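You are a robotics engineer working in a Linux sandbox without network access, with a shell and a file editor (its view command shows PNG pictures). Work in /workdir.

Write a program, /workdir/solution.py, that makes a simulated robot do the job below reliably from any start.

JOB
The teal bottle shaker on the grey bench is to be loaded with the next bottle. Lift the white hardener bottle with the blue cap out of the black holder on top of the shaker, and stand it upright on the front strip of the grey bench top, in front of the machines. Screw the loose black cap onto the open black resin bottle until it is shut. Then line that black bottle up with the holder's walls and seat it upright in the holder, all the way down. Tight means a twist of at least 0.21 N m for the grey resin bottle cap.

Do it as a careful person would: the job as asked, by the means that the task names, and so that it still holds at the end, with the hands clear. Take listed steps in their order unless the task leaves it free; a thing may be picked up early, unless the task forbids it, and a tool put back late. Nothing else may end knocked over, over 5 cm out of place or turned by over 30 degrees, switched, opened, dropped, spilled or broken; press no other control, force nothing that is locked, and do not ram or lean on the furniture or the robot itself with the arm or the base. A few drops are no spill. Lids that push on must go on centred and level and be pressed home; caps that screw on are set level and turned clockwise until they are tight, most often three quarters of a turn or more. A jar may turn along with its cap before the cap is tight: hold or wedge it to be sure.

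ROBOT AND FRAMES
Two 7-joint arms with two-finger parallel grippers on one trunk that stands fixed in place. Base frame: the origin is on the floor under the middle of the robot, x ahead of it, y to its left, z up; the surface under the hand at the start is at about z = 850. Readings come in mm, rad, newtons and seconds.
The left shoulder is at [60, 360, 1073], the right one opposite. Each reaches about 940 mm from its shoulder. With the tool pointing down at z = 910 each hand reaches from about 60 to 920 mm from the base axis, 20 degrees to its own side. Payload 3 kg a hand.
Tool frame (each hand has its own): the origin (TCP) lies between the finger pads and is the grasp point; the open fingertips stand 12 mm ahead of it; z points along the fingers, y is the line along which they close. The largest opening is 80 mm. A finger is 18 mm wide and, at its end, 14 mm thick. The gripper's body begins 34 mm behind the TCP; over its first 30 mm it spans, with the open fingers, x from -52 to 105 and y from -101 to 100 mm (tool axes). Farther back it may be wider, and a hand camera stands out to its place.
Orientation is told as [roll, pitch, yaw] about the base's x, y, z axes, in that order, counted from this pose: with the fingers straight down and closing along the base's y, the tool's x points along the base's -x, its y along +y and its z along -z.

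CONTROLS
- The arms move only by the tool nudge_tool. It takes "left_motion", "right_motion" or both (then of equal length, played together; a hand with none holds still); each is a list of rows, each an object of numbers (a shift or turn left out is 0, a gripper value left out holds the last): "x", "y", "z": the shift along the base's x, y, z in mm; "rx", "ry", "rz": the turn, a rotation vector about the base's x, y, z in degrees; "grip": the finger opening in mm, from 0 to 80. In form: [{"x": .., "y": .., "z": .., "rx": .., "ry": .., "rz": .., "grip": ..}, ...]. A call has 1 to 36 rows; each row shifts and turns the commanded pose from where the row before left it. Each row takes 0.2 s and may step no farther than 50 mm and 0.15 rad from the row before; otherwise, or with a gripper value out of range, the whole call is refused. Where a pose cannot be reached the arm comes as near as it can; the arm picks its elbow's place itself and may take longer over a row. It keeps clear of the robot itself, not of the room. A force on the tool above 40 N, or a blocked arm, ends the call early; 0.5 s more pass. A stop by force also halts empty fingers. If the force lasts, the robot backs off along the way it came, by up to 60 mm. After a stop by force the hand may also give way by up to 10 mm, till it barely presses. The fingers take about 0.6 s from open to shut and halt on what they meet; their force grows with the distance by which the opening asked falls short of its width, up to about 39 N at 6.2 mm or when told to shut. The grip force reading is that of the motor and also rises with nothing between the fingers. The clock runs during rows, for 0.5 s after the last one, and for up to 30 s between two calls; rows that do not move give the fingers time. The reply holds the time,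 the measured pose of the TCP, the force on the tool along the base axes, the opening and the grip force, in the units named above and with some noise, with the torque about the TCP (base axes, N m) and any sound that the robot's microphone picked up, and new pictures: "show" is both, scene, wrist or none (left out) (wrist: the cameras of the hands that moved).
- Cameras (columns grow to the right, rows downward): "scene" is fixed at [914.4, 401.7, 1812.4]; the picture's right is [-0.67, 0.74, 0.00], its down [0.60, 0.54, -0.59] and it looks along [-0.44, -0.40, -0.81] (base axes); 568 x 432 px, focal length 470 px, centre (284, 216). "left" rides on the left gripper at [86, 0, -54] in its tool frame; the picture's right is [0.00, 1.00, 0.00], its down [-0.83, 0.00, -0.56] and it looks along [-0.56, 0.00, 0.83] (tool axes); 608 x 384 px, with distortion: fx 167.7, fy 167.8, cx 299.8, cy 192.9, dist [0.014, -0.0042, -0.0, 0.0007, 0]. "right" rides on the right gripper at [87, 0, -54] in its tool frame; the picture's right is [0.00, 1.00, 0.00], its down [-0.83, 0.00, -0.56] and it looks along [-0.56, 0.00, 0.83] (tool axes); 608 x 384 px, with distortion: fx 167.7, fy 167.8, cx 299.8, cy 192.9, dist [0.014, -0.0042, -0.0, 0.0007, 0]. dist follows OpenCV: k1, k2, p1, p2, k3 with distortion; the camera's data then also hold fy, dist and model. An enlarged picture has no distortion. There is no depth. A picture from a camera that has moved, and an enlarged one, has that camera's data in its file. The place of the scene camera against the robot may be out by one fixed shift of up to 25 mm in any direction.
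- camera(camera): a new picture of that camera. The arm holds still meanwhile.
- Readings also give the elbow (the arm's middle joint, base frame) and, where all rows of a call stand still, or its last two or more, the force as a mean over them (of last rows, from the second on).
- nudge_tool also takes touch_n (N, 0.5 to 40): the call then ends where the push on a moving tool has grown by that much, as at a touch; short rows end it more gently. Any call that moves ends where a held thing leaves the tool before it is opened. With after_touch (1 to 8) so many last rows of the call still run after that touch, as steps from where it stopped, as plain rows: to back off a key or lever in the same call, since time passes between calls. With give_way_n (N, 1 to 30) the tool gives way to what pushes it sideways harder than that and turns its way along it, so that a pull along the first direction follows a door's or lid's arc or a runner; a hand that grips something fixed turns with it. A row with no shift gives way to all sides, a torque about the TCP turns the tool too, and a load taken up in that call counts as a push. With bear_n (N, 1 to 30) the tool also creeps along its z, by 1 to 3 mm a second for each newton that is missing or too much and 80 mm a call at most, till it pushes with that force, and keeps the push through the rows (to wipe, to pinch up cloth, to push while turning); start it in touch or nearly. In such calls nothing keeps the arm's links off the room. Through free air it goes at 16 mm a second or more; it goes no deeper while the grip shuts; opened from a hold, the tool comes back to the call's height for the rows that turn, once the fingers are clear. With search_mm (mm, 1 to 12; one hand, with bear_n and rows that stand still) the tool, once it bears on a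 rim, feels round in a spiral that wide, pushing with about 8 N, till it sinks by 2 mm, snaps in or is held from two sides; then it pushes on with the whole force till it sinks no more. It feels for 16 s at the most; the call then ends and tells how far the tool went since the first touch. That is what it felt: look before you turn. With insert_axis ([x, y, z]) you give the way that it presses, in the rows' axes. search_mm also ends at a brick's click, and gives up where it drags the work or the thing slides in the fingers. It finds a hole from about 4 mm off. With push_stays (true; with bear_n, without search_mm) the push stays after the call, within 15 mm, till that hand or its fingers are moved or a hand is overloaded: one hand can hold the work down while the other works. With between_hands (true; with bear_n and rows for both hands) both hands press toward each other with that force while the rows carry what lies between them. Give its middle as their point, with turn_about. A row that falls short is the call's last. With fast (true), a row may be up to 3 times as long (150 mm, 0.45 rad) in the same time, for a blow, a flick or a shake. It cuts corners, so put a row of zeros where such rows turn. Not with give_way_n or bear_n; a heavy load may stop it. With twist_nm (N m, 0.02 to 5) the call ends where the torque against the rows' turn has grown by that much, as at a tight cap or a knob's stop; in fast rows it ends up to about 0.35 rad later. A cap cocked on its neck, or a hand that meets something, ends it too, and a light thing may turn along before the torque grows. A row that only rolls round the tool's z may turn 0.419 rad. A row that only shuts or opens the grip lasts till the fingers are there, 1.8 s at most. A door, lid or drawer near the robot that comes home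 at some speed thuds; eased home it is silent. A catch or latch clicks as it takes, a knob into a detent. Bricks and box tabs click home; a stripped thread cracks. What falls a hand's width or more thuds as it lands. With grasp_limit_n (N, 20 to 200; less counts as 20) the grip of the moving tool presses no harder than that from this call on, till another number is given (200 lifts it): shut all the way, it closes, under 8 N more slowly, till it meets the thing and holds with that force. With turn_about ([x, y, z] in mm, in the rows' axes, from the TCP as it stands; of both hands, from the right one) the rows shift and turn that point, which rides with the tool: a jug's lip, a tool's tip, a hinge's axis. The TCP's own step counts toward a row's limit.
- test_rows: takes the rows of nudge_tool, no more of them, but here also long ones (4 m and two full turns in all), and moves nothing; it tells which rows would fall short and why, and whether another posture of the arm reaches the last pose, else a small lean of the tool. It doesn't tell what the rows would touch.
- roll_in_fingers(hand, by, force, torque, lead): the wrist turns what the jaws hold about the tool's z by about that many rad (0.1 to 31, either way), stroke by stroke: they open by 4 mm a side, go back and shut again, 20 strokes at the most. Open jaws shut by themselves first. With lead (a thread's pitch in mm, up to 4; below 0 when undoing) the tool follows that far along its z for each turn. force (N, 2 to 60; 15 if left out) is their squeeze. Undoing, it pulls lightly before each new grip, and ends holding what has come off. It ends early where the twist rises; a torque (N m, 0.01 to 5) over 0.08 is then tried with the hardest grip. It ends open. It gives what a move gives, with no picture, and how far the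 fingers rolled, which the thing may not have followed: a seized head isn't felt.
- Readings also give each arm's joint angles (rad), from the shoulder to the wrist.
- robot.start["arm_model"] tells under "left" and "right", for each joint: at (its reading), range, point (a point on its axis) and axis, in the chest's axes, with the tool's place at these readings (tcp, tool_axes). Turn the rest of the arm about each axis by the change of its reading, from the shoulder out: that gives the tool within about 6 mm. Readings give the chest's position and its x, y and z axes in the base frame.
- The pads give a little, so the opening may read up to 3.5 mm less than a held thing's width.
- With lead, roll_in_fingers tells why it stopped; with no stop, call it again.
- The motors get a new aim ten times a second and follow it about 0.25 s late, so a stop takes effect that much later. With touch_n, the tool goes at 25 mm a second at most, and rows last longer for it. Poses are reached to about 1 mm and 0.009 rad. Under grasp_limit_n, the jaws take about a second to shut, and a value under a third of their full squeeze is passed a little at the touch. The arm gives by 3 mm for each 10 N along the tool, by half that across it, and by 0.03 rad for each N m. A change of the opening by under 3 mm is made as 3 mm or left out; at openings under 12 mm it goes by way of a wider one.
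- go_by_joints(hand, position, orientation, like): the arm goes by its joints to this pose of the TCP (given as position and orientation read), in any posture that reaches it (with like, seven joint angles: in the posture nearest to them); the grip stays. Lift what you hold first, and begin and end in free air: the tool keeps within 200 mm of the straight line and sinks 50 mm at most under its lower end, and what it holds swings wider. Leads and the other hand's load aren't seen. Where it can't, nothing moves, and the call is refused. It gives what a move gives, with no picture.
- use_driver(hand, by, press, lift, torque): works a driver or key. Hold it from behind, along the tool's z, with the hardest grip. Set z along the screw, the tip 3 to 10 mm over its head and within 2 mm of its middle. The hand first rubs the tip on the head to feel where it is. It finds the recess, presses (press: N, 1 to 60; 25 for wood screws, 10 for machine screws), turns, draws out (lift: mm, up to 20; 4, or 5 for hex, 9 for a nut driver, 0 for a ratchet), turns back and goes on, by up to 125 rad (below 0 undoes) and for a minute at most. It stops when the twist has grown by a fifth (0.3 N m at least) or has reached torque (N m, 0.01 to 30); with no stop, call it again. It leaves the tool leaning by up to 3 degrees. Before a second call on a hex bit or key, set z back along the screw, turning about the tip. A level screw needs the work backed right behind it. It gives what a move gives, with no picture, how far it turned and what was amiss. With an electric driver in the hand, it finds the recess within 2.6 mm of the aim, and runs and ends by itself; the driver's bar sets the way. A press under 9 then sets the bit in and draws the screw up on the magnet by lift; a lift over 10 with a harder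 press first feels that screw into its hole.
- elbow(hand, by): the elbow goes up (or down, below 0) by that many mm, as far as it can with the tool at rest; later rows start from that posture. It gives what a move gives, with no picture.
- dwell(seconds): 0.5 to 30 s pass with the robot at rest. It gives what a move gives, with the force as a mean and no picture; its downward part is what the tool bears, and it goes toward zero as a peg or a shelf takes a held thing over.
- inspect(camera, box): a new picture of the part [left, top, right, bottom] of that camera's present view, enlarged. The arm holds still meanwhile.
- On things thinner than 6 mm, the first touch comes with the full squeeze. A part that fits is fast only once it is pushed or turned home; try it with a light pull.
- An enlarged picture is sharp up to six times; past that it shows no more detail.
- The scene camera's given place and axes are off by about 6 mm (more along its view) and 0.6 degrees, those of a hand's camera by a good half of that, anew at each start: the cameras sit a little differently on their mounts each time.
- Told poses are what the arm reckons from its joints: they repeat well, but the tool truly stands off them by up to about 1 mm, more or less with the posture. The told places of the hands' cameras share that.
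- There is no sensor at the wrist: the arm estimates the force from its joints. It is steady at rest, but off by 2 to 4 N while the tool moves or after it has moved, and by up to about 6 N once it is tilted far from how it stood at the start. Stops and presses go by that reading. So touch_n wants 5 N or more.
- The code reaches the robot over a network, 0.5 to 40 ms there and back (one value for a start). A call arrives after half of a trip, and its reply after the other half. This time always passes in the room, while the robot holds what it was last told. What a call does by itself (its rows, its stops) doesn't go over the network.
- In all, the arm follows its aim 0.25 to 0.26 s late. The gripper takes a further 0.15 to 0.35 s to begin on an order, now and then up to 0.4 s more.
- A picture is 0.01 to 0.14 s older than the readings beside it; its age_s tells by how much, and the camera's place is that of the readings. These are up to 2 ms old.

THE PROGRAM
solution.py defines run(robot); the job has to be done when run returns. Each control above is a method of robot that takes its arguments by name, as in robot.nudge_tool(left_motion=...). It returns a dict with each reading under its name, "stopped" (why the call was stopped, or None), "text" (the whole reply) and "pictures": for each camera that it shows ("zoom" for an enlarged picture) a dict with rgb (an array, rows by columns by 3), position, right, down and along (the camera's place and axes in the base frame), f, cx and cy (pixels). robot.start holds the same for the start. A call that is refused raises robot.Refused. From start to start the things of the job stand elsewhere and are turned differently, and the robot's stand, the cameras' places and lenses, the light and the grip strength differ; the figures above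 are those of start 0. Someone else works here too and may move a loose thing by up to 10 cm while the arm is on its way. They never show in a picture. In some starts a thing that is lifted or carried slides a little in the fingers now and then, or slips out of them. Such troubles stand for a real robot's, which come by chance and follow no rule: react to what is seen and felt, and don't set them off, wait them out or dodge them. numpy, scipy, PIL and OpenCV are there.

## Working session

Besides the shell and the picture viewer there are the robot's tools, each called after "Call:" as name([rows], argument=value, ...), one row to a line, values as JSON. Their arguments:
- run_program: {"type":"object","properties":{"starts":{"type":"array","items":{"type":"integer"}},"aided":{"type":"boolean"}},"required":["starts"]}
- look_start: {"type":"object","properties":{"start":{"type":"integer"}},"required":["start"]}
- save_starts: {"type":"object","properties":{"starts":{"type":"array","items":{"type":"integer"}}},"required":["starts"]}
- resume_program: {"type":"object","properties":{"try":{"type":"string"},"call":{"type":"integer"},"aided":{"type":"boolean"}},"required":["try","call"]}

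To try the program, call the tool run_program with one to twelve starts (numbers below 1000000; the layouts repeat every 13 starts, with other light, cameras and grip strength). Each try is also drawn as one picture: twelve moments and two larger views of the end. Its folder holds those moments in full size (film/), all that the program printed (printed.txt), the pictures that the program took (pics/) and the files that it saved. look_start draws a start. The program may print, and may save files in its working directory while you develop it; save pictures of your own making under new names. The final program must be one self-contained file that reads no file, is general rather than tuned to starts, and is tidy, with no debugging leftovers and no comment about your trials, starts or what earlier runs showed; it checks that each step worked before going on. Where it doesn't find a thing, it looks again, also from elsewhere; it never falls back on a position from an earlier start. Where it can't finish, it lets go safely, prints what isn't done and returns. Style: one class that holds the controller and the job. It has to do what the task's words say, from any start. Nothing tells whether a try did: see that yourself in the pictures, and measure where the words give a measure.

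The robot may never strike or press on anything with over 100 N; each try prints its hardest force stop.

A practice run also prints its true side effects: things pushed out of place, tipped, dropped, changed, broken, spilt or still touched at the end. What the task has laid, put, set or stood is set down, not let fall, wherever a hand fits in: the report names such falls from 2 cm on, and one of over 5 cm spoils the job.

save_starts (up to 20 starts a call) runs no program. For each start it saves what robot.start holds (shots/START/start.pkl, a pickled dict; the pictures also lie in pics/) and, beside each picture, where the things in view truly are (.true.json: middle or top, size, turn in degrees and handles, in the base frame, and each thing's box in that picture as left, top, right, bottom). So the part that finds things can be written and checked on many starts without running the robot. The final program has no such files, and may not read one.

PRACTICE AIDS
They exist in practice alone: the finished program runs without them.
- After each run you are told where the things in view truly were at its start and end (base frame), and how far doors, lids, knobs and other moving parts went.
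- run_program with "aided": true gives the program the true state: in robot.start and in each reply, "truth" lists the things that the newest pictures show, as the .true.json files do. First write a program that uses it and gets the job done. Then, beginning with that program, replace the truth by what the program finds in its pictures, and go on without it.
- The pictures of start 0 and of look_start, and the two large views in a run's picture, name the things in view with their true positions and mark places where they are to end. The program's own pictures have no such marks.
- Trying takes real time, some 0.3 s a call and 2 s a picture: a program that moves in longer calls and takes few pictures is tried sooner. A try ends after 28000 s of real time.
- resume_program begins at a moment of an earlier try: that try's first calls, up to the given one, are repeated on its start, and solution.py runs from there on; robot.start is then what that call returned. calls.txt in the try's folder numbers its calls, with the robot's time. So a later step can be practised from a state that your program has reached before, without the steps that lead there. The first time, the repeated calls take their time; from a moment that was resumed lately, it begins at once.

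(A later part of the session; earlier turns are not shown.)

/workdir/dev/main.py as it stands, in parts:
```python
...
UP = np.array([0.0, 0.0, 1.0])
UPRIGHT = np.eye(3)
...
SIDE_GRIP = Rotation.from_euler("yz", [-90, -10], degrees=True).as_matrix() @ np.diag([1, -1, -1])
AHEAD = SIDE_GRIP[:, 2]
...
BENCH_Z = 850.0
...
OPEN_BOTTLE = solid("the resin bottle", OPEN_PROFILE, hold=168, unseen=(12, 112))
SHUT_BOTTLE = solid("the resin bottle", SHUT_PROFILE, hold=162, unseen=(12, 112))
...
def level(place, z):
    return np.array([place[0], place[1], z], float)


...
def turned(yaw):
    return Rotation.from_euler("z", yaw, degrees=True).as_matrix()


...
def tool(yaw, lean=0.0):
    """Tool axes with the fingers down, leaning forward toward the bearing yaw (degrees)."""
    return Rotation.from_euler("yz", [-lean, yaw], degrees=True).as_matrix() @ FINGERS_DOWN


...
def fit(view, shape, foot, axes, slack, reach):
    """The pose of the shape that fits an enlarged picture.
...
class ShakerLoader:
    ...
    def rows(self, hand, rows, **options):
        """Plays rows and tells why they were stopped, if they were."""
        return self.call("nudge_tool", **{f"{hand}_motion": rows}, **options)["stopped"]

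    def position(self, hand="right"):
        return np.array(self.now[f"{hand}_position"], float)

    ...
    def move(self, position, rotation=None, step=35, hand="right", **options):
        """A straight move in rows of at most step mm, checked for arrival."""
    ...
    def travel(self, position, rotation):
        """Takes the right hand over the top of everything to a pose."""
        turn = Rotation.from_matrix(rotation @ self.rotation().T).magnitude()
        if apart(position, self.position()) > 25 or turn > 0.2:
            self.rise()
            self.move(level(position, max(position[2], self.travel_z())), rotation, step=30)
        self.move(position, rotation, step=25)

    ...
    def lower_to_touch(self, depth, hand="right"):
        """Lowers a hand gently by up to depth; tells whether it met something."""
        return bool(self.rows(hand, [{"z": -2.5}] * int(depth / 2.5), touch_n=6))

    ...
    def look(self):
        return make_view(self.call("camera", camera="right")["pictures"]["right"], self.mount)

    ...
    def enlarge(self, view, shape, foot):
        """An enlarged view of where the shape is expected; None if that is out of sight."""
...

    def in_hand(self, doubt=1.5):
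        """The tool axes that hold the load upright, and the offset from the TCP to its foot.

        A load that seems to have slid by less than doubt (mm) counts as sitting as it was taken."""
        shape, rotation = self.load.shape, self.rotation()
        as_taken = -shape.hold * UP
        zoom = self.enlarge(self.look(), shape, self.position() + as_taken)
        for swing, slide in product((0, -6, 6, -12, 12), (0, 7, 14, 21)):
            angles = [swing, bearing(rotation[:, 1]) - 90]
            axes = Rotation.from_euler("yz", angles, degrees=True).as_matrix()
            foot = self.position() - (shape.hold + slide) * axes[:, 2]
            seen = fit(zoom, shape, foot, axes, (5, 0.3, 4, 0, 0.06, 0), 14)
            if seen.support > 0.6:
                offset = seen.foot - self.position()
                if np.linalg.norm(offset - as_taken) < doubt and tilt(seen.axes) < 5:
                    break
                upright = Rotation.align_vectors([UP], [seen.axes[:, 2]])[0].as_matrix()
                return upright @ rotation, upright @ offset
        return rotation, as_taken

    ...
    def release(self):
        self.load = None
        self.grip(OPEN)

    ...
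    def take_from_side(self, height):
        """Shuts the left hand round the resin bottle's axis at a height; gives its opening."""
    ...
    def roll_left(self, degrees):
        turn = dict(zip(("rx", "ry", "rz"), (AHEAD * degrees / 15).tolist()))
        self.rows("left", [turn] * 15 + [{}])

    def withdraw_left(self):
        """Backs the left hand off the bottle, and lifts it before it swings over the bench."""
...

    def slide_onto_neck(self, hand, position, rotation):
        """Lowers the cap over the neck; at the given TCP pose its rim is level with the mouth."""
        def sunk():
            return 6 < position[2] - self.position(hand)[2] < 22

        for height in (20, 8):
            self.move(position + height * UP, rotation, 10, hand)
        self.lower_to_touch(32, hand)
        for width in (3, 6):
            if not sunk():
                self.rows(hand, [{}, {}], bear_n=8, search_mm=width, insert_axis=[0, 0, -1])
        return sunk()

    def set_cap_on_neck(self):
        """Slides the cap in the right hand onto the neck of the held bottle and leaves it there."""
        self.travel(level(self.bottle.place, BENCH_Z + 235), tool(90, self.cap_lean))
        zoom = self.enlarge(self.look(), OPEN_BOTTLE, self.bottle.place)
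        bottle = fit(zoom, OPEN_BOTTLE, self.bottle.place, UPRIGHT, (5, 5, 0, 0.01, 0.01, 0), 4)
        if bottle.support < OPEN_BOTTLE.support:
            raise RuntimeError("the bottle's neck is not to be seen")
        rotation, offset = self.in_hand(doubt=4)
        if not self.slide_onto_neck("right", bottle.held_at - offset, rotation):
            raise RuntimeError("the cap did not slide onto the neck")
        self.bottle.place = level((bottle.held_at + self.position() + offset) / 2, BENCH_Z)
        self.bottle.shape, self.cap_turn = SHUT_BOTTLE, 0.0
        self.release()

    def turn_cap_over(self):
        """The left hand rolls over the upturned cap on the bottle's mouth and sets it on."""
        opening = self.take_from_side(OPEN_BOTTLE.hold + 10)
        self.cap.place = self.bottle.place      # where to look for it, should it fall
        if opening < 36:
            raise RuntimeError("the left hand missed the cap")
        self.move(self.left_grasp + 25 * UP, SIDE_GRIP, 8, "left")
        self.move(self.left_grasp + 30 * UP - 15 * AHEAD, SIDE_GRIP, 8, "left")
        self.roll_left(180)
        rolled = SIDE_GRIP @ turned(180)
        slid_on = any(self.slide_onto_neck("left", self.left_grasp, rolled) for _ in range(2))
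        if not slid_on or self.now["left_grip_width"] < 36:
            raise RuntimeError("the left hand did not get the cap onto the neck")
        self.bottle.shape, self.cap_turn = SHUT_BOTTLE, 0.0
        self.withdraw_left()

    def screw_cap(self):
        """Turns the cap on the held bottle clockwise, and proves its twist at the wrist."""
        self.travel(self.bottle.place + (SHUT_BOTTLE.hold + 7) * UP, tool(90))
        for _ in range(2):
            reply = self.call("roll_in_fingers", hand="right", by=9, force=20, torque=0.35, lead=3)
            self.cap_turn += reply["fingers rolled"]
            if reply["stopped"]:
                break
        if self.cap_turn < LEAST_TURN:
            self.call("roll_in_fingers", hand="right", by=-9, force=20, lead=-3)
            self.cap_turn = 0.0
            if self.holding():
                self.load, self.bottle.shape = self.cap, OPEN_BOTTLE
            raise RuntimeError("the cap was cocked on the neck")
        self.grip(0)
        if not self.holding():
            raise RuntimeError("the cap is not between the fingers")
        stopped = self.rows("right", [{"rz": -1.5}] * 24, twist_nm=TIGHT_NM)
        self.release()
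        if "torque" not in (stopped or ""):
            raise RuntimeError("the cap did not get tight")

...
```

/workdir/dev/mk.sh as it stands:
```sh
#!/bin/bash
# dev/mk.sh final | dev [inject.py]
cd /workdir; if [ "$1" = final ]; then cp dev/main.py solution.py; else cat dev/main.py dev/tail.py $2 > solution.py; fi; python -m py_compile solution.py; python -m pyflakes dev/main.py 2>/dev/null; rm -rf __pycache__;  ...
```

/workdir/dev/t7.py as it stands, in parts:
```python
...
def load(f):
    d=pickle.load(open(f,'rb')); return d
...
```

```bash
cd /workdir && python - <<'E'
p='dev/main.py'; s=open(p).read()
def rep(a,b):
    global s
    assert s.count(a)==1,(a,s.count(a)); s=s.replace(a,b)
i=s.index('    def slide_onto_neck('); j=s.index('    def screw_cap(')
s=s[:i]+'''    def set_cap_on_neck(self):
        """Slides the cap in the right hand onto the neck of the held bottle and leaves it there."""
        def sunk():
            return 6 < at_mouth[2] - self.position()[2] < 22

        self.travel(level(self.bottle.place, BENCH_Z + 235), tool(90, self.cap_lean))
        zoom = self.enlarge(self.look(), OPEN_BOTTLE, self.bottle.place)
        bottle = fit(zoom, OPEN_BOTTLE, self.bottle.place, UPRIGHT, (5, 5, 0, 0.01, 0.01, 0), 4)
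        if bottle.support < OPEN_BOTTLE.support:
            raise RuntimeError("the bottle's neck is not to be seen")
        rotation, offset = self.in_hand()
        at_mouth = bottle.held_at - offset
        for height in (20, 8):
            self.move(at_mouth + height * UP, rotation, 10)
        self.lower_to_touch(32)
        for width in (3, 6):
            if not sunk():
                self.rows("right", [{}, {}], bear_n=8, search_mm=width, insert_axis=[0, 0, -1])
        if not sunk():
            raise RuntimeError("the cap did not slide onto the neck")
        self.bottle.place = level((bottle.held_at + self.position() + offset) / 2, BENCH_Z)
        self.bottle.shape, self.cap_turn = SHUT_BOTTLE, 0.0
        self.release()

    def turn_cap_over(self):
        """The left hand takes the upturned cap off the bottle's mouth and lays it back rolled."""
        opening = self.take_from_side(OPEN_BOTTLE.hold + 10)
        self.cap.place = self.bottle.place      # where to look for it, should it fall
        if opening < 36:
            raise RuntimeError("the left hand missed the cap")
        self.move(self.left_grasp + 25 * UP, SIDE_GRIP, 8, "left")
        self.move(self.left_grasp + 30 * UP - 15 * AHEAD, SIDE_GRIP, 8, "left")
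        self.roll_left(180)
        for height in (20, 8):
            self.move(self.left_grasp + height * UP, SIDE_GRIP @ turned(180), 10, "left")
        if not self.lower_to_touch(32, "left") or self.now["left_grip_width"] < 36:
            raise RuntimeError("the left hand did not get the cap onto the neck")
        self.bottle.shape, self.cap_turn = SHUT_BOTTLE, 0.0
        self.withdraw_left()

'''+s[j:]
rep('''    def in_hand(self, doubt=1.5):
        """The tool axes that hold the load upright, and the offset from the TCP to its foot.

        A load that seems to have slid by less than doubt (mm) counts as sitting as it was taken."""
        shape, rotation = self.load.shape, self.rotation()
''','''    def in_hand(self):
        """The tool axes that hold the load upright, and the offset from the TCP to its foot.

        A load that seems to have slid by less than the fit's doubt sits as it was taken."""
        shape, rotation = self.load.shape, self.rotation()
        doubt = 4 if self.load is self.cap else 1.5     # the black cap blends with the fingers
''')
open(p,'w').write(s)
E
(cat dev/inj_drop.py; echo "WHO=['cap']; WHEN=(2.8,6); STOP=False") > /tmp/i.py; dev/mk.sh dev /tmp/i.py
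```

```text
965 solution.py
```

Call:
run_program(starts=[339,330,338,345], aided=true)

```text
start 339: the program ran to its end; ended at 181 s after 174 calls; force stops 0; side effects: grey resin/cap tipped; picture: runs/022_start339/film.png
truly, at the start (base frame, mm): hardener bottle middle [840.0, -190.0, 1020.0], turned 90.0 degrees; resin bench front edge top [610.0, 360.0, 850.0], turned -90.0 degrees; grey resin bottle middle [631.0, -104.0, 934.0], turned 169.0 degrees; ultrasonic cleaner lid middle [854.0, 130.0, 1005.0], turned to -0.0 degrees (shut 0.0, open 95.0); curing chamber door middle [762.0, 466.0, 1044.0], turned to 0.0 degrees (shut 0.0, open 110.0); hardener bottle cap middle [840.0, -190.0, 1087.0], turned 90.0 degrees; ultrasonic cleaner power switch middle [773.0, 200.0, 902.0], turned to -7.0 degrees (shut -7.0, open 7.0); ultrasonic cleaner clean button middle [774.0, 155.0, 898.0], slid to -0.0 (shut 0.0, open 3.0); sooty hot end middle [620.0, 150.0, 873.0], turned -90.0 degrees; grey resin bottle cap middle [600.0, -250.0, 860.0], turned 90.0 degrees; sooty hot end middle [620.0, 80.0, 873.0], turned -90.0 degrees; washed resin castle middle [610.0, 410.0, 882.0], turned -90.0 degrees; bottle shaker mix button middle [745.0, -175.0, 898.0], slid to -0.0 (shut 0.0, open 3.0); bottle shaker power switch middle [745.0, -135.0, 902.0], turned to -7.0 degrees (shut -7.0, open 7.0)
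truly, at the end (base frame, mm): hardener bottle middle [613.0, 239.0, 924.0], turned 125.0 degrees; resin bench front edge top [610.0, 360.0, 850.0], turned -90.0 degrees; grey resin bottle middle [631.0, -104.0, 934.0], turned 169.0 degrees; grey resin bottle cap middle [583.0, -208.0, 870.0], turned 39.0 degrees; bottle shaker mix button middle [745.0, -175.0, 898.0], slid to -0.0 (shut 0.0, open 3.0); bottle shaker power switch middle [745.0, -135.0, 902.0], turned to -7.0 degrees (shut -7.0, open 7.0); bottle shaker holder middle [840.0, -190.0, 960.0], slid to -0.0 (shut -8.0, open 8.0); bottle shaker plug middle [790.0, -345.0, 882.0], turned 90.0 degrees; bottle shaker middle [840.0, -190.0, 892.0], turned -90.0 degrees; stirring stick middle [746.0, -460.0, 920.0], turned 90.0 degrees
truly, parts that move: ultrasonic cleaner lid turns from 0 (shut) to 95 (open) degrees: -0 at the start, -0 to -0 on the way, -0 at the end; curing chamber door turns from 0 (shut) to 110 (open) degrees: 0 at the start, 0 to 0 on the way, 0 at the end; ultrasonic cleaner power switch turns from -7 (shut) to 7 (open) degrees: -7 at the start, -7 to -7 on the way, -7 at the end; ultrasonic cleaner clean button slides from 0 (shut) to 3 (open) mm: -0 at the start, -0 to -0 on the way, -0 at the end; bottle shaker mix button slides from 0 (shut) to 3 (open) mm: -0 at the start, -0 to -0 on the way, -0 at the end; bottle shaker power switch turns from -7 (shut) to 7 (open) degrees: -7 at the start, -7 to -7 on the way, -7 at the end; bottle shaker holder slides from -8 (shut) to 8 (open) mm: -0 at the start, -0 to -0 on the way, -0 at the end; vacuum pot power switch turns from -7 (shut) to 7 (open) degrees: -7 at the start, -7 to -7 on the way, -7 at the end
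INJ drop cap 4.5 shut_bottle>take_from_side>stand_by>travel
Could not screw the cap onto the resin bottle: the black cap slipped out of the fingers
Could not screw the cap onto the resin bottle: the black cap is nowhere to be seen standing upright
Could not screw the cap onto the resin bottle: the black cap is nowhere to be seen standing upright
Could not screw the cap onto the resin bottle: the black cap is nowhere to be seen standing upright
Could not screw the cap onto the resin bottle: the black cap is nowhere to be seen standing upright
Not done: screw the cap onto the resin bottle; seat the resin bottle in the holder; see that the hardener still stands on the strip

start 330: the program ran to its end; ended at 289 s after 193 calls; force stops 0; side effects: none; picture: runs/022_start330/film.png
truly, at the start (base frame, mm): hardener bottle middle [792.0, -234.0, 1020.0], turned -165.0 degrees; resin bench front edge top [560.0, 310.0, 850.0], turned -90.0 degrees; grey resin bottle middle [554.0, -168.0, 934.0], turned 165.0 degrees; bottle shaker holder well top [790.0, -240.0, 946.0], turned -90.0 degrees; hardener bottle cap middle [792.0, -234.0, 1087.0], turned -165.0 degrees; grey resin bottle cap middle [550.0, -300.0, 860.0], turned 90.0 degrees; stirring stick middle [697.0, -510.0, 920.0], turned 90.0 degrees; ultrasonic cleaner lid middle [804.0, 80.0, 1005.0], turned to -0.0 degrees (shut 0.0, open 95.0); mixing cup middle [570.0, -580.0, 893.0], turned -110.0 degrees; sooty hot end middle [570.0, 100.0, 873.0], turned -90.0 degrees; stirrer pot middle [680.0, -510.0, 890.0], turned 90.0 degrees; bottle shaker mix button middle [695.0, -225.0, 898.0], slid to -0.0 (shut 0.0, open 3.0); sooty hot end middle [570.0, 30.0, 873.0], turned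 -90.0 degrees; bottle shaker plug middle [740.0, -395.0, 882.0], turned 90.0 degrees; bottle shaker holder middle [790.0, -240.0, 960.0], slid to -0.0 (shut -8.0, open 8.0); ultrasonic cleaner power switch middle [723.0, 150.0, 902.0], turned to -7.0 degrees (shut -7.0, open 7.0)
truly, at the end (base frame, mm): hardener bottle middle [563.0, 190.0, 924.0], turned -127.0 degrees; resin bench front edge top [560.0, 310.0, 850.0], turned -90.0 degrees; grey resin bottle middle [791.0, -240.0, 1030.0], turned -178.0 degrees; hardener bottle cap middle [563.0, 190.0, 991.0], turned -127.0 degrees; sooty hot end middle [570.0, 100.0, 873.0], turned -90.0 degrees; ultrasonic cleaner lid middle [804.0, 80.0, 1005.0], turned to -0.0 degrees (shut 0.0, open 95.0); sooty hot end middle [570.0, 30.0, 873.0], turned -90.0 degrees; ultrasonic cleaner power switch middle [723.0, 150.0, 902.0], turned to -7.0 degrees (shut -7.0, open 7.0); ultrasonic cleaner clean button middle [724.0, 105.0, 898.0], slid to -0.0 (shut 0.0, open 3.0); curing chamber door middle [712.0, 416.0, 1044.0], turned to 0.0 degrees (shut 0.0, open 110.0); washed resin castle middle [560.0, 360.0, 882.0], turned -90.0 degrees
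truly, parts that move: ultrasonic cleaner lid turns from 0 (shut) to 95 (open) degrees: -0 at the start, -0 to -0 on the way, -0 at the end; bottle shaker mix button slides from 0 (shut) to 3 (open) mm: -0 at the start, -0 to -0 on the way, -0 at the end; bottle shaker holder slides from -8 (shut) to 8 (open) mm: -0 at the start, -0 to -0 on the way, -0 at the end; ultrasonic cleaner power switch turns from -7 (shut) to 7 (open) degrees: -7 at the start, -7 to -7 on the way, -7 at the end; bottle shaker power switch turns from -7 (shut) to 7 (open) degrees: -7 at the start, -7 to -7 on the way, -7 at the end; vacuum pot power switch turns from -7 (shut) to 7 (open) degrees: -7 at the start, -7 to -7 on the way, -7 at the end; ultrasonic cleaner clean button slides from 0 (shut) to 3 (open) mm: -0 at the start, -0 to -0 on the way, -0 at the end; curing chamber door turns from 0 (shut) to 110 (open) degrees: 0 at the start, 0 to 0 on the way, 0 at the end
INJ drop cap 3.8 shut_bottle>take_from_side>stand_by>travel
Could not screw the cap onto the resin bottle: the black cap slipped out of the fingers
The shaker is loaded.

start 338: the program ran to its end; ended at 299 s after 207 calls; force stops 0; side effects: none; picture: runs/022_start338/film.png
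truly, at the start (base frame, mm): hardener bottle middle [789.0, -198.0, 1020.0], turned -97.0 degrees; resin bench front edge top [560.0, 360.0, 850.0], turned -90.0 degrees; grey resin bottle middle [589.0, -120.0, 934.0], turned 54.0 degrees; hardener bottle cap middle [789.0, -198.0, 1087.0], turned -97.0 degrees; stirring stick middle [696.0, -460.0, 920.0], turned 90.0 degrees; mixing cup middle [570.0, -530.0, 893.0], turned -110.0 degrees; stirrer pot middle [680.0, -460.0, 890.0], turned 90.0 degrees; bottle shaker plug middle [740.0, -345.0, 882.0], turned 90.0 degrees; ultrasonic cleaner lid middle [804.0, 130.0, 1005.0], turned to -0.0 degrees (shut 0.0, open 95.0); vacuum pot power switch middle [775.0, -495.0, 905.0], turned to -7.0 degrees (shut -7.0, open 7.0); sooty hot end middle [570.0, 150.0, 873.0], turned -90.0 degrees; curing chamber door middle [712.0, 466.0, 1044.0], turned to 0.0 degrees (shut 0.0, open 110.0); grey resin bottle cap middle [550.0, -250.0, 860.0], turned 90.0 degrees; vacuum pot lid middle [888.0, -590.0, 1074.0], turned to -0.0 degrees (shut 0.0, open 100.0); mixing cup middle [570.0, -620.0, 893.0], turned -82.0 degrees; ultrasonic cleaner power switch middle [724.0, 200.0, 902.0], turned to -7.0 degrees (shut -7.0, open 7.0)
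truly, at the end (base frame, mm): hardener bottle middle [561.0, 238.0, 924.0], turned -61.0 degrees; resin bench front edge top [560.0, 360.0, 850.0], turned -90.0 degrees; grey resin bottle middle [788.0, -190.0, 1030.0], turned 90.0 degrees; hardener bottle cap middle [561.0, 238.0, 991.0], turned -61.0 degrees; sooty hot end middle [570.0, 150.0, 873.0], turned -90.0 degrees; sooty hot end middle [570.0, 80.0, 873.0], turned -90.0 degrees; ultrasonic cleaner lid middle [804.0, 130.0, 1005.0], turned to -0.0 degrees (shut 0.0, open 95.0); ultrasonic cleaner clean button middle [724.0, 155.0, 898.0], slid to -0.0 (shut 0.0, open 3.0); ultrasonic cleaner power switch middle [724.0, 200.0, 902.0], turned to -7.0 degrees (shut -7.0, open 7.0); curing chamber door middle [712.0, 466.0, 1044.0], turned to 0.0 degrees (shut 0.0, open 110.0); washed resin rabbit middle [564.0, 510.0, 882.0], turned -90.0 degrees
truly, parts that move: ultrasonic cleaner lid turns from 0 (shut) to 95 (open) degrees: -0 at the start, -0 to -0 on the way, -0 at the end; vacuum pot power switch turns from -7 (shut) to 7 (open) degrees: -7 at the start, -7 to -7 on the way, -7 at the end; curing chamber door turns from 0 (shut) to 110 (open) degrees: 0 at the start, 0 to 0 on the way, 0 at the end; vacuum pot lid turns from 0 (shut) to 100 (open) degrees: -0 at the start, -0 to -0 on the way, -0 at the end; ultrasonic cleaner power switch turns from -7 (shut) to 7 (open) degrees: -7 at the start, -7 to -7 on the way, -7 at the end; bottle shaker holder slides from -8 (shut) to 8 (open) mm: -0 at the start, -0.1 to -0 on the way, -0.1 at the end; vacuum pot valve turns from 0 (shut) to 90 (open) degrees: 0 at the start, 0 to 0 on the way, 0 at the end; bottle shaker mix button slides from 0 (shut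) to 3 (open) mm: -0 at the start, -0 to -0 on the way, -0 at the end
Could not stand the hardener on the front strip: the hardener slipped out of the fingers
INJ drop cap 5.0 shut_bottle>take_from_side>stand_by>travel
Could not screw the cap onto the resin bottle: the black cap slipped out of the fingers
Could not seat the resin bottle in the holder: the resin bottle slipped out of the fingers
The shaker is loaded.

start 345: the program ran to its end; ended at 127 s after 117 calls; force stops 0; side effects: grey resin/cap tipped; picture: runs/022_start345/film.png
truly, at the start (base frame, mm): hardener bottle middle [740.0, -190.0, 1020.0], turned 90.0 degrees; resin bench front edge top [510.0, 360.0, 850.0], turned -90.0 degrees; grey resin bottle middle [533.0, -105.0, 934.0], turned -131.0 degrees; hardener bottle cap middle [740.0, -190.0, 1087.0], turned 90.0 degrees; ultrasonic cleaner lid middle [754.0, 130.0, 1005.0], turned to -0.0 degrees (shut 0.0, open 95.0); sooty hot end middle [520.0, 150.0, 873.0], turned -90.0 degrees; ultrasonic cleaner power switch middle [674.0, 200.0, 902.0], turned to -7.0 degrees (shut -7.0, open 7.0); ultrasonic cleaner clean button middle [674.0, 155.0, 898.0], slid to -0.0 (shut 0.0, open 3.0); sooty hot end middle [520.0, 80.0, 873.0], turned -90.0 degrees; curing chamber door middle [662.0, 466.0, 1044.0], turned to 0.0 degrees (shut 0.0, open 110.0); bottle shaker holder middle [740.0, -190.0, 960.0], slid to -0.0 (shut -8.0, open 8.0); washed resin castle middle [510.0, 410.0, 882.0], turned -90.0 degrees; stirring stick middle [646.0, -460.0, 920.0], turned 90.0 degrees; bottle shaker mix button middle [645.0, -175.0, 898.0], slid to -0.0 (shut 0.0, open 3.0); bottle shaker plug middle [690.0, -345.0, 882.0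], turned 90.0 degrees; bottle shaker power switch middle [645.0, -135.0, 902.0], turned to -7.0 degrees (shut -7.0, open 7.0)
truly, at the end (base frame, mm): hardener bottle middle [510.0, 238.0, 924.0], turned 129.0 degrees; resin bench front edge top [510.0, 360.0, 850.0], turned -90.0 degrees; grey resin bottle middle [533.0, -105.0, 934.0], turned -131.0 degrees; bottle shaker holder well top [740.0, -190.0, 946.0], turned -90.0 degrees; bottle shaker holder middle [740.0, -190.0, 960.0], slid to -0.0 (shut -8.0, open 8.0); bottle shaker mix button middle [645.0, -175.0, 898.0], slid to -0.0 (shut 0.0, open 3.0); bottle shaker plug middle [690.0, -345.0, 882.0], turned 90.0 degrees; bottle shaker power switch middle [645.0, -135.0, 902.0], turned to -7.0 degrees (shut -7.0, open 7.0); stirring stick middle [646.0, -460.0, 920.0], turned 90.0 degrees; bottle shaker middle [740.0, -190.0, 892.0], turned -90.0 degrees; grey resin bottle cap middle [613.0, -278.0, 860.0], turned 102.0 degrees; stirrer pot middle [630.0, -460.0, 890.0], turned 90.0 degrees; bottle shaker cord middle [780.0, -316.0, 865.0]; vacuum pot power switch middle [725.0, -495.0, 905.0], turned to -7.0 degrees (shut -7.0, open 7.0); vacuum pot lid middle [838.0, -590.0, 1074.0], turned to -0.0 degrees (shut 0.0, open 100.0); mixing cup middle [520.0, -530.0, 893.0], turned -110.0 degrees
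truly, parts that move: ultrasonic cleaner lid turns from 0 (shut) to 95 (open) degrees: -0 at the start, -0 to -0 on the way, -0 at the end; ultrasonic cleaner power switch turns from -7 (shut) to 7 (open) degrees: -7 at the start, -7 to -7 on the way, -7 at the end; ultrasonic cleaner clean button slides from 0 (shut) to 3 (open) mm: -0 at the start, -0 to -0 on the way, -0 at the end; curing chamber door turns from 0 (shut) to 110 (open) degrees: 0 at the start, 0 to 0 on the way, 0 at the end; bottle shaker holder slides from -8 (shut) to 8 (open) mm: -0 at the start, -0 to -0 on the way, -0 at the end; bottle shaker mix button slides from 0 (shut) to 3 (open) mm: -0 at the start, -0 to -0 on the way, -0 at the end; bottle shaker power switch turns from -7 (shut) to 7 (open) degrees: -7 at the start, -7 to -7 on the way, -7 at the end; vacuum pot lid turns from 0 (shut) to 100 (open) degrees: -0 at the start, -0 to -0 on the way, -0 at the end
Could not screw the cap onto the resin bottle: the black cap slipped out of the fingers
Could not screw the cap onto the resin bottle: there is no room for the hand at the cap
Could not screw the cap onto the resin bottle: there is no room for the hand at the cap
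Could not screw the cap onto the resin bottle: there is no room for the hand at the cap
Could not screw the cap onto the resin bottle: there is no room for the hand at the cap
Not done: screw the cap onto the resin bottle; seat the resin bottle in the holder; see that the hardener still stands on the strip
```

```bash
cd /workdir
for r in 022_start338 022_start345 022_start339 021_start329 020_start329 020_start334 020_start330; do echo == $r; grep -E 'left the tool|w 0.0|mount' runs/$r/log.txt | cut -c1-150; done; ls runs/022_start339/pics | sed -n '50,75p' | tr '\n' ' '
```

```text
== 022_start338
[32 28s] mount [ 3.4  1.3 -2.9] [0.12, -0.1, -0.04] worst 0.30 [4, 4]
[52 51s] nudge_tool unload_hardener>pick>rise [ 788.7 -197.9 1181.5] w 0.0 ['stopped in row 4 (right hand): the held thing left the tool; the commande
[96 118s] nudge_tool shut_bottle>take_from_side>stand_by>travel [ 580.4 -265.8 1054.1] w 0.0 ['heard: thud']
[142 207s] nudge_tool shut_bottle>screw_cap [ 587.8 -122.8 1016.2] w 38.4 ['stopped in row 4 (right hand): the torque grew by the amount asked; the co
[172 251s] nudge_tool seat_bottle>pick>rise [ 586.8 -122.7 1101.4] w 0.0 ['stopped in row 4 (right hand): the held thing left the tool; the commanded 
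== 022_start345
[32 28s] mount [1.4 1.4 5.9] [-0.05, 0.08, 0.19] worst 0.18 [4, 4]
[78 90s] nudge_tool shut_bottle>pick_cap>pick>rise [ 499.2 -249.  1038.7] w 0.0 ['heard: thud', 'stopped in row 7 (right hand): the held thing left th
== 022_start339
[32 27s] mount [-2.9 -0.9  3.5] [0.05, -0.39, 0.04] worst 0.24 [4, 4]
[79 93s] nudge_tool shut_bottle>take_from_side>stand_by>travel [ 617.2 -250.8 1054.5] w 0.0 ['heard: thud']
== 021_start329
[32 28s] mount [ 0.1  1.6 -1.1] [0.1, 0.34, 0.16] worst 0.26 [4, 4]
[79 95s] nudge_tool shut_bottle>take_from_side>stand_by>travel [ 560.8 -240.2 1054.7] w 0.0 ['heard: thud']
== 020_start329
[32 27s] mount [ 0.2  1.4 -1.1] [0.06, 0.31, 0.21] worst 0.20 [4, 4]
[79 94s] nudge_tool shut_bottle>take_from_side>stand_by>travel [ 557.4 -228.  1184.8] w 0.0 ['heard: thud']
== 020_start334
[32 28s] mount [ 2.4 -0.4  4.3] [0.26, 0.13, -0.1] worst 0.22 [4, 4]
[79 94s] nudge_tool shut_bottle>take_from_side>stand_by>travel [ 510.2 -242.3 1185.8] w 0.0 ['heard: thud']
== 020_start330
[32 28s] mount [ 2.7 -0.2 -5.5] [-0.02, 0.12, -0.12] worst 0.36 [4, 4]
[79 93s] nudge_tool shut_bottle>take_from_side>stand_by>travel [ 549.8 -298.4 1185.5] w 0.0 ['heard: thud']
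042_zoom.png 045_right.json 045_right.png 049_right.json 049_right.png 050_zoom.json 050_zoom.png 053_right.json 053_right.png 054_zoom.json 054_zoom.png 063_right.json 063_right.png 064_zoom.json 064_zoom.png 070_right.json 070_right.png 071_zoom.json 071_zoom.png 077_right.json 077_right.png 078_zoom.json 078_zoom.png 081_right.json 081_right.png 082_zoom.json 
```

```bash
cd /workdir && cat dev/mk.sh && wc -l dev/main.py && sed -n 1,330p dev/main.py
```

```text
#!/bin/bash
# dev/mk.sh final | dev [inject.py]
cd /workdir; if [ "$1" = final ]; then cp dev/main.py solution.py; else cat dev/main.py dev/tail.py $2 > solution.py; fi; python -m py_compile solution.py; python -m pyflakes dev/main.py 2>/dev/null; rm -rf __pycache__; wc -l solution.py; awk 'length>100{print FILENAME": "FNR" long"}' dev/main.py
877 dev/main.py
"""Loads the bottle shaker: hardener out, resin bottle capped, lined up and seated.

Lengths are in mm and places in the base frame. Things are found by fitting their outlines to
enlarged pictures of the right hand's camera, whose mount is measured first. The right hand does
the handling; the left one holds the resin bottle while its cap is screwed on.
"""
import warnings
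from contextlib import suppress
from itertools import product
from types import SimpleNamespace

import cv2
import numpy as np
from scipy.ndimage import distance_transform_edt, map_coordinates, median_filter
from scipy.optimize import least_squares
from scipy.spatial.transform import Rotation

UP = np.array([0.0, 0.0, 1.0])
UPRIGHT = np.eye(3)
FINGERS_DOWN = np.diag([-1.0, 1.0, -1.0])
SIDE_GRIP = Rotation.from_euler("yz", [-90, -10], degrees=True).as_matrix() @ np.diag([1, -1, -1])
AHEAD = SIDE_GRIP[:, 2]
RIGHT_SHOULDER = np.array([60.0, -360.0])
LEFT_PARK = np.array([300.0, 560.0, 1230.0])
LEFT_SIDE_POSTURE = [1.6, -0.1, -0.6, 2.45, -2.2, 1.1, -0.65]
HAND_BOX = np.array([[-52, -101, -250], [110, 101, -34]])   # the gripper's body, in tool axes
OPEN = 80

BENCH_Z = 850.0
WORK_AREA = np.array([600.0, -150.0, BENCH_Z])  # the middle of the first search
HOLDER_FLOOR_Z = BENCH_Z + 96
TRAVEL_Z = BENCH_Z + 335        # a bottle that hangs from the hand clears the machines
CAP_TRAVEL_Z = BENCH_Z + 205    # the cap clears the bottles
LOOK_Z = BENCH_Z + 380
STRIP_MIDDLE = 80               # from the bench's front edge
LABEL_HALF_ANGLE = 76           # degrees
TIGHT_NM = 0.4
LEAST_TURN = 3.0                # rad; a cap that is tight sooner is cocked
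ATTEMPTS = 5


# ---------------------------------------------------------------- shapes

def solid(name, profile, colour="black", hold=0.0, support=0.35, unseen=(0, 0), square=False):
    """An upright solid from its (height, radius) profile; a square one has half widths.

    hold is the height at which it is gripped, support the share of its outline that a picture
    has to bear out, and unseen the heights between which a label or a wall may hide the outline."""
    z, r = np.array(profile, float).T
    levels = np.union1d(z, np.arange(z[0], z[-1], 1.0))
    return SimpleNamespace(name=name, key_z=z, key_r=r, z=levels, r=np.interp(levels, z, r),
                           radius=r.max(), colour=colour, hold=hold,
                           support=support, unseen=unseen, square=square)


CAP_PROFILE = [(0, 19.9), (17.5, 20), (19, 19.7), (20, 18.4)]
BLUE_CAP_PROFILE = [(126.4, 19.9), (148.5, 20.2), (150.2, 19.8), (151.2, 19)]
BODY_PROFILE = [(0, 33), (1.2, 34.5), (4, 35.9), (110, 35.9), (114, 35.4), (120, 33.1),
                (145.4, 17.3), (145.6, 19.9), (147.6, 19.9), (147.8, 16.9)]
OPEN_PROFILE = BODY_PROFILE + [(167.3, 16.9), (168, 16.2)]
SHUT_PROFILE = BODY_PROFILE + [(151.8, 16.9)] + [(152 + z, r) for z, r in CAP_PROFILE]
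BLACK_CAP = solid("the black cap", CAP_PROFILE, hold=16, support=0.7)
HARDENER = solid("the hardener", BLUE_CAP_PROFILE, "blue", hold=141, support=0.6)
OPEN_BOTTLE = solid("the resin bottle", OPEN_PROFILE, hold=168, unseen=(12, 112))
SHUT_BOTTLE = solid("the resin bottle", SHUT_PROFILE, hold=162, unseen=(12, 112))
SEATED_BOTTLE = solid("the resin bottle", SHUT_PROFILE, hold=162, unseen=(-1, 112))
SHAKER = solid("the shaker", [(z, 93) for z in range(0, 91, 10)], square=True)
HOLDER = solid("the holder", [(-1, 50.5), (2.1, 50.5), (2.2, 47.7), (52.4, 47.7)],
               support=0.6, square=True)


def section(shape, count):
    """Points round a slice of unit radius (or half width)."""
    angle = np.arange(count) * 2 * np.pi / count
    ring = np.column_stack([np.cos(angle), np.sin(angle)])
    return ring / np.abs(ring).max(axis=1, keepdims=True) if shape.square else ring


def slices(shape, foot, axes):
    """Rings of points round the shape at the heights of its profile."""
    ring = section(shape, 48)
    return np.array([foot + np.column_stack([ring * r, np.full(len(ring), z)]) @ axes.T
                     for z, r in zip(shape.key_z, shape.key_r)])


# ---------------------------------------------------------------- geometry

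def level(place, z):
    return np.array([place[0], place[1], z], float)


def apart(one, other):
    """The level distance between two places."""
    return float(np.hypot(one[0] - other[0], one[1] - other[1]))


def bearing(vector):
    return float(np.degrees(np.arctan2(vector[1], vector[0])))


def turned(yaw):
    return Rotation.from_euler("z", yaw, degrees=True).as_matrix()


def tilt(axes):
    return float(np.degrees(np.arccos(np.clip(axes[2, 2], -1, 1))))


def tool(yaw, lean=0.0):
    """Tool axes with the fingers down, leaning forward toward the bearing yaw (degrees)."""
    return Rotation.from_euler("yz", [-lean, yaw], degrees=True).as_matrix() @ FINGERS_DOWN


def outward(place):
    """The bearing from the right shoulder: the hand reaches farthest leaning that way."""
    return bearing(place[:2] - RIGHT_SHOULDER)


def to_quarter_turn(angle):
    """The least turn (degrees) that brings the angle to a multiple of 90."""
    return 45 - (angle + 45) % 90


def clear_grip(position, obstacles, blocked):
    """The yaw and lean that keep the hand at a TCP position clear of the obstacles' points.

    Yaws near the blocked ones are left out. None if no way is clear."""
    def gap(yaw, lean):
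        local = (obstacles - position) @ tool(yaw, lean)
        beyond = np.maximum(np.maximum(local - HAND_BOX[1], HAND_BOX[0] - local), 0)
        return np.linalg.norm(beyond, axis=1).min()

    yaws = [yaw for yaw in range(-50, 190, 10) if all(abs(yaw - other) > 35 for other in blocked)]
    for lean, least in ((0, 10), (14, 4)):
        clear = [yaw for yaw in yaws if gap(yaw, lean) > least]
        if clear:
            return max(clear, key=lambda yaw: min(gap(yaw, lean), 35) - abs(yaw - 80) / 30), lean
    return None


# ---------------------------------------------------------------- pictures

def make_view(picture, mount):
    """A picture with its camera; mount corrects the camera's place (mm) and axes (rad)."""
    axes = np.column_stack([picture["right"], picture["down"], picture["along"]])
    axes = Rotation.from_matrix(axes).as_matrix()
    return SimpleNamespace(
        picture=picture, rgb=picture["rgb"],
        origin=np.asarray(picture["position"]) + axes @ mount[:3],
        axes=axes @ Rotation.from_rotvec(mount[3:]).as_matrix(),
        focal=np.array([picture["f"], picture.get("fy", picture["f"])]),
        centre=np.array([picture["cx"], picture["cy"]]) - 0.5,
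        size=np.array(picture["rgb"].shape[1::-1]), dist=picture.get("dist"))


def project(view, points):
    """Pixels of base-frame points; those out of the lens's field land far outside."""
    local = (np.asarray(points, float) - view.origin) @ view.axes
    depth = np.maximum(local[..., 2], 1e-3)
    x, y = local[..., 0] / depth, local[..., 1] / depth
    if view.dist is not None:
        k1, k2, p1, p2, k3 = view.dist
        near = x * x + y * y < 6
        r2 = np.where(near, x * x + y * y, 0)
        gain = 1 + r2 * (k1 + r2 * (k2 + r2 * k3))
        x, y = (x * gain + near * (2 * p1 * x * y + p2 * (r2 + 2 * x * x)),
                y * gain + near * (2 * p2 * x * y + p1 * (r2 + 2 * y * y)))
    return np.clip(np.stack([x, y], -1) * view.focal + view.centre, -2e4, 2e4)


def in_picture(view, pixels, margin=0):
    return np.all((pixels >= margin) & (pixels <= view.size - 1 - margin), axis=-1)


def sample(image, pixels):
    """Bilinear values of a one-channel image."""
    return map_coordinates(image.astype(np.float32), [pixels[..., 1], pixels[..., 0]],
                           order=1, mode="nearest")


def likeness(rgb, colour):
    """An image that is high on the colour and low on its surroundings."""
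    red, green, blue = np.moveaxis(rgb.astype(np.float32), -1, 0)
    if colour == "blue":
        return 2 * np.clip((blue - (red + green) / 2) / (blue + 20), 0, 1)
    return -np.log(np.maximum(np.maximum(red, green), blue) + 12)


def grid(centre, span, step):
    """Places on a level square round centre, indexed by x and y."""
    offsets = np.arange(-span, span + step / 2, step)
    x, y = np.meshgrid(offsets, offsets, indexing="ij")
    return centre + np.dstack([x, y, np.zeros_like(x)])


def outline_scores(view, shape, places, margin):
    """For each foot place, how well the picture shows the round, upright shape there (0 to 1)."""
    ring = section(shape, 16)
    drop = view.origin[2] - places[0, 2]
    scale = drop / (drop - shape.key_z)
    offset = places[:, :2] - view.origin[:2]
    # Seen on the plane of its foot, the shape is a row of scaled slices.
    outer = np.argmax(((offset @ ring.T)[..., None] + shape.key_r) * scale, axis=-1)
    rim = (offset[:, None] + ring * shape.key_r[outer][..., None]) * scale[outer][..., None]
    rim = np.concatenate([rim, (rim + np.roll(rim, 1, axis=1)) / 2], axis=1)
    normal = np.concatenate([ring, (ring + np.roll(ring, 1, axis=0)) / 2])
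    image = likeness(view.rgb, shape.colour)

    def values(flat):
        heights = np.full(flat.shape[:2], places[0, 2])
        pixels = project(view, np.dstack([flat + view.origin[:2], heights]))
        return sample(image, pixels), in_picture(view, pixels)

    inside, _ = values(rim - margin * normal)
    outside, seen = values(rim + margin * normal)
    core, _ = values((offset[:, None] + 10 * ring[::2]) * drop / (drop - np.quantile(shape.z, 0.8)))
    edge = np.clip((inside - outside) / 0.6, 0, 1) * seen
    filled = np.clip((core - np.median(outside, axis=1, keepdims=True)) / 0.6, 0, 1)
    return edge.mean(axis=1) * (0.5 + 0.5 * filled.mean(axis=1))


def likely_places(view, shape, near, span):
    """Up to three foot places for the shape, level with near and within span of it, best first."""
    places = grid(near, span, 4.0).reshape(-1, 3)
    scores = outline_scores(view, shape, places, 5.0)
    found = []
    for _ in range(3):
        place = places[np.argmax(scores)]
        close = grid(place, 6, 1.0).reshape(-1, 3)
        fine = outline_scores(view, shape, close, 3.0)
        found.append((fine.max(), close[np.argmax(fine)]))
        scores = np.where(np.linalg.norm(places - place, axis=1) < 30, 0, scores)
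    return [place for score, place in sorted(found, key=lambda pair: -pair[0]) if score > 0.3]


def ray_gaps(view, shape, foot, axes, pixels):
    """By how many mm the rays through pixels of an enlarged picture miss each slice."""
    rays = np.column_stack([(pixels - view.centre) / view.focal, np.ones(len(pixels))])
    rays = rays @ view.axes.T @ axes
    eye = (view.origin - foot) @ axes
    length = (shape.z - eye[2]) / rays[:, 2:]
    x, y = eye[0] + length * rays[:, :1], eye[1] + length * rays[:, 1:2]
    return (np.maximum(np.abs(x), np.abs(y)) if shape.square else np.hypot(x, y)) - shape.r


def outline(view, shape, foot, axes):
    """Evenly spread pixels on the outline that the shape would have."""
    mask = np.zeros(view.size[::-1], np.uint8)
    rings = np.round(project(view, slices(shape, foot, axes))).astype(np.int32)
    for lower, upper in zip(rings, rings[1:]):
        cv2.fillConvexPoly(mask, cv2.convexHull(np.vstack([lower, upper])), 1)
    contours, _ = cv2.findContours(mask, cv2.RETR_EXTERNAL, cv2.CHAIN_APPROX_NONE)
    pixels = np.vstack([contour[:, 0] for contour in contours] + [np.zeros((0, 2))])
    pixels = pixels[::max(1, len(pixels) // 200)]
    heights = shape.z[np.argmin(ray_gaps(view, shape, foot, axes, pixels), axis=1)]
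    return pixels[(heights <= shape.unseen[0]) | (heights >= shape.unseen[1])]


def find_edges(view, shape, foot, axes, reach):
    """The picture's edges within reach (mm) of the shape's outline."""
    pixels = outline(view, shape, foot, axes)
    total = max(len(pixels), 1)
    pixels = pixels[in_picture(view, pixels, 3)]
    slope = np.column_stack([ray_gaps(view, shape, foot, axes, pixels + step).min(axis=1)
                             - ray_gaps(view, shape, foot, axes, pixels - step).min(axis=1)
                             for step in np.eye(2) / 2])
    steepness = np.maximum(np.linalg.norm(slope, axis=1), 1e-3)
    normal = slope / steepness[:, None]
    pixel_size = np.linalg.norm(foot + UP * shape.z.mean() - view.origin) / view.focal[0]
    half = int(max(reach / pixel_size, 4)) + 3
    along = np.arange(-half, half + 1)
    lines = pixels[:, None] + along[:, None] * normal[:, None]
    smooth = cv2.GaussianBlur(view.rgb.astype(np.float32), (0, 0), 1.0)
    values = sample(likeness(smooth, shape.colour), lines)
    step = (values[:, :-4] - values[:, 4:]) * in_picture(view, lines[:, 2:-2], 2)
    peak = np.argmax(step * np.exp(-0.5 * (along[2:-2] / half) ** 2), axis=1)
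    clear = step[np.arange(len(pixels)), peak] > 0.2
    # The edge itself lies at the centre of the fall in the plain, not the logarithmic, picture.
    plain = -smooth.mean(axis=2) if shape.colour == "black" else smooth[..., 2] - smooth[..., 0]
    fall = np.maximum(-np.gradient(sample(plain, lines), axis=1), 0) ** 2
    fall *= np.abs(along - along[peak + 2][:, None]) <= 3
    shift = fall @ along / np.maximum(fall.sum(axis=1), 1e-6)
    return SimpleNamespace(pixels=(pixels + shift[:, None] * normal)[clear], total=total,
                           weight=(pixel_size / steepness)[clear])


def misfit(view, shape, foot, axes, edges):
    """How far (mm, across the line of sight) each edge lies outside the shape's outline."""
    return ray_gaps(view, shape, foot, axes, edges.pixels).min(axis=1) * edges.weight


def soften(error):
    """Residuals whose squares follow Cauchy's loss, so that stray edges count for little."""
    return np.sign(error) * np.sqrt(np.log1p(error ** 2)) / 3


def fit(view, shape, foot, axes, slack, reach):
    """The pose of the shape that fits an enlarged picture.

    slack is how far (mm, rad) the given pose may be off, along and about its own axes."""
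    slack = np.array(slack, float)
    pivot = UP * shape.hold

    def pose(change):
        new_axes = axes @ Rotation.from_rotvec(change[3:] * slack[3:]).as_matrix()
        return foot + axes @ (pivot + change[:3] * slack[:3]) - new_axes @ pivot, new_axes

    def residuals(change, edges, scale):
        return np.r_[soften(misfit(view, shape, *pose(change), edges) / scale), change]

    change = np.zeros(6)
    for span in (reach, reach / 2, 1.5, 1.0):
        edges = find_edges(view, shape, *pose(change), span)
        change = least_squares(residuals, change, args=(edges, span / 4), max_nfev=25).x
    foot, axes = pose(change)
    support = np.sum(np.abs(misfit(view, shape, foot, axes, edges)) < 0.7) / edges.total
    return SimpleNamespace(shape=shape, foot=foot, axes=axes, held_at=foot + axes @ pivot,
                           view=view, edges=edges, support=support)


def calibrate(things):
    """The camera mount under which the sightings of each thing on the bench agree.

    things holds a list of fits for each thing. Also gives the worst sighting's misfit (mm)."""
    spread = np.array([3, 3, 4, 0.005, 0.005, 0.005])

    def errors(unknown):
        return [misfit(make_view(seen.view.picture, unknown[:6] * spread), seen.shape,
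                       level(place, BENCH_Z), UPRIGHT, seen.edges)
                for place, sightings in zip(unknown[6:].reshape(-1, 2), things)
```

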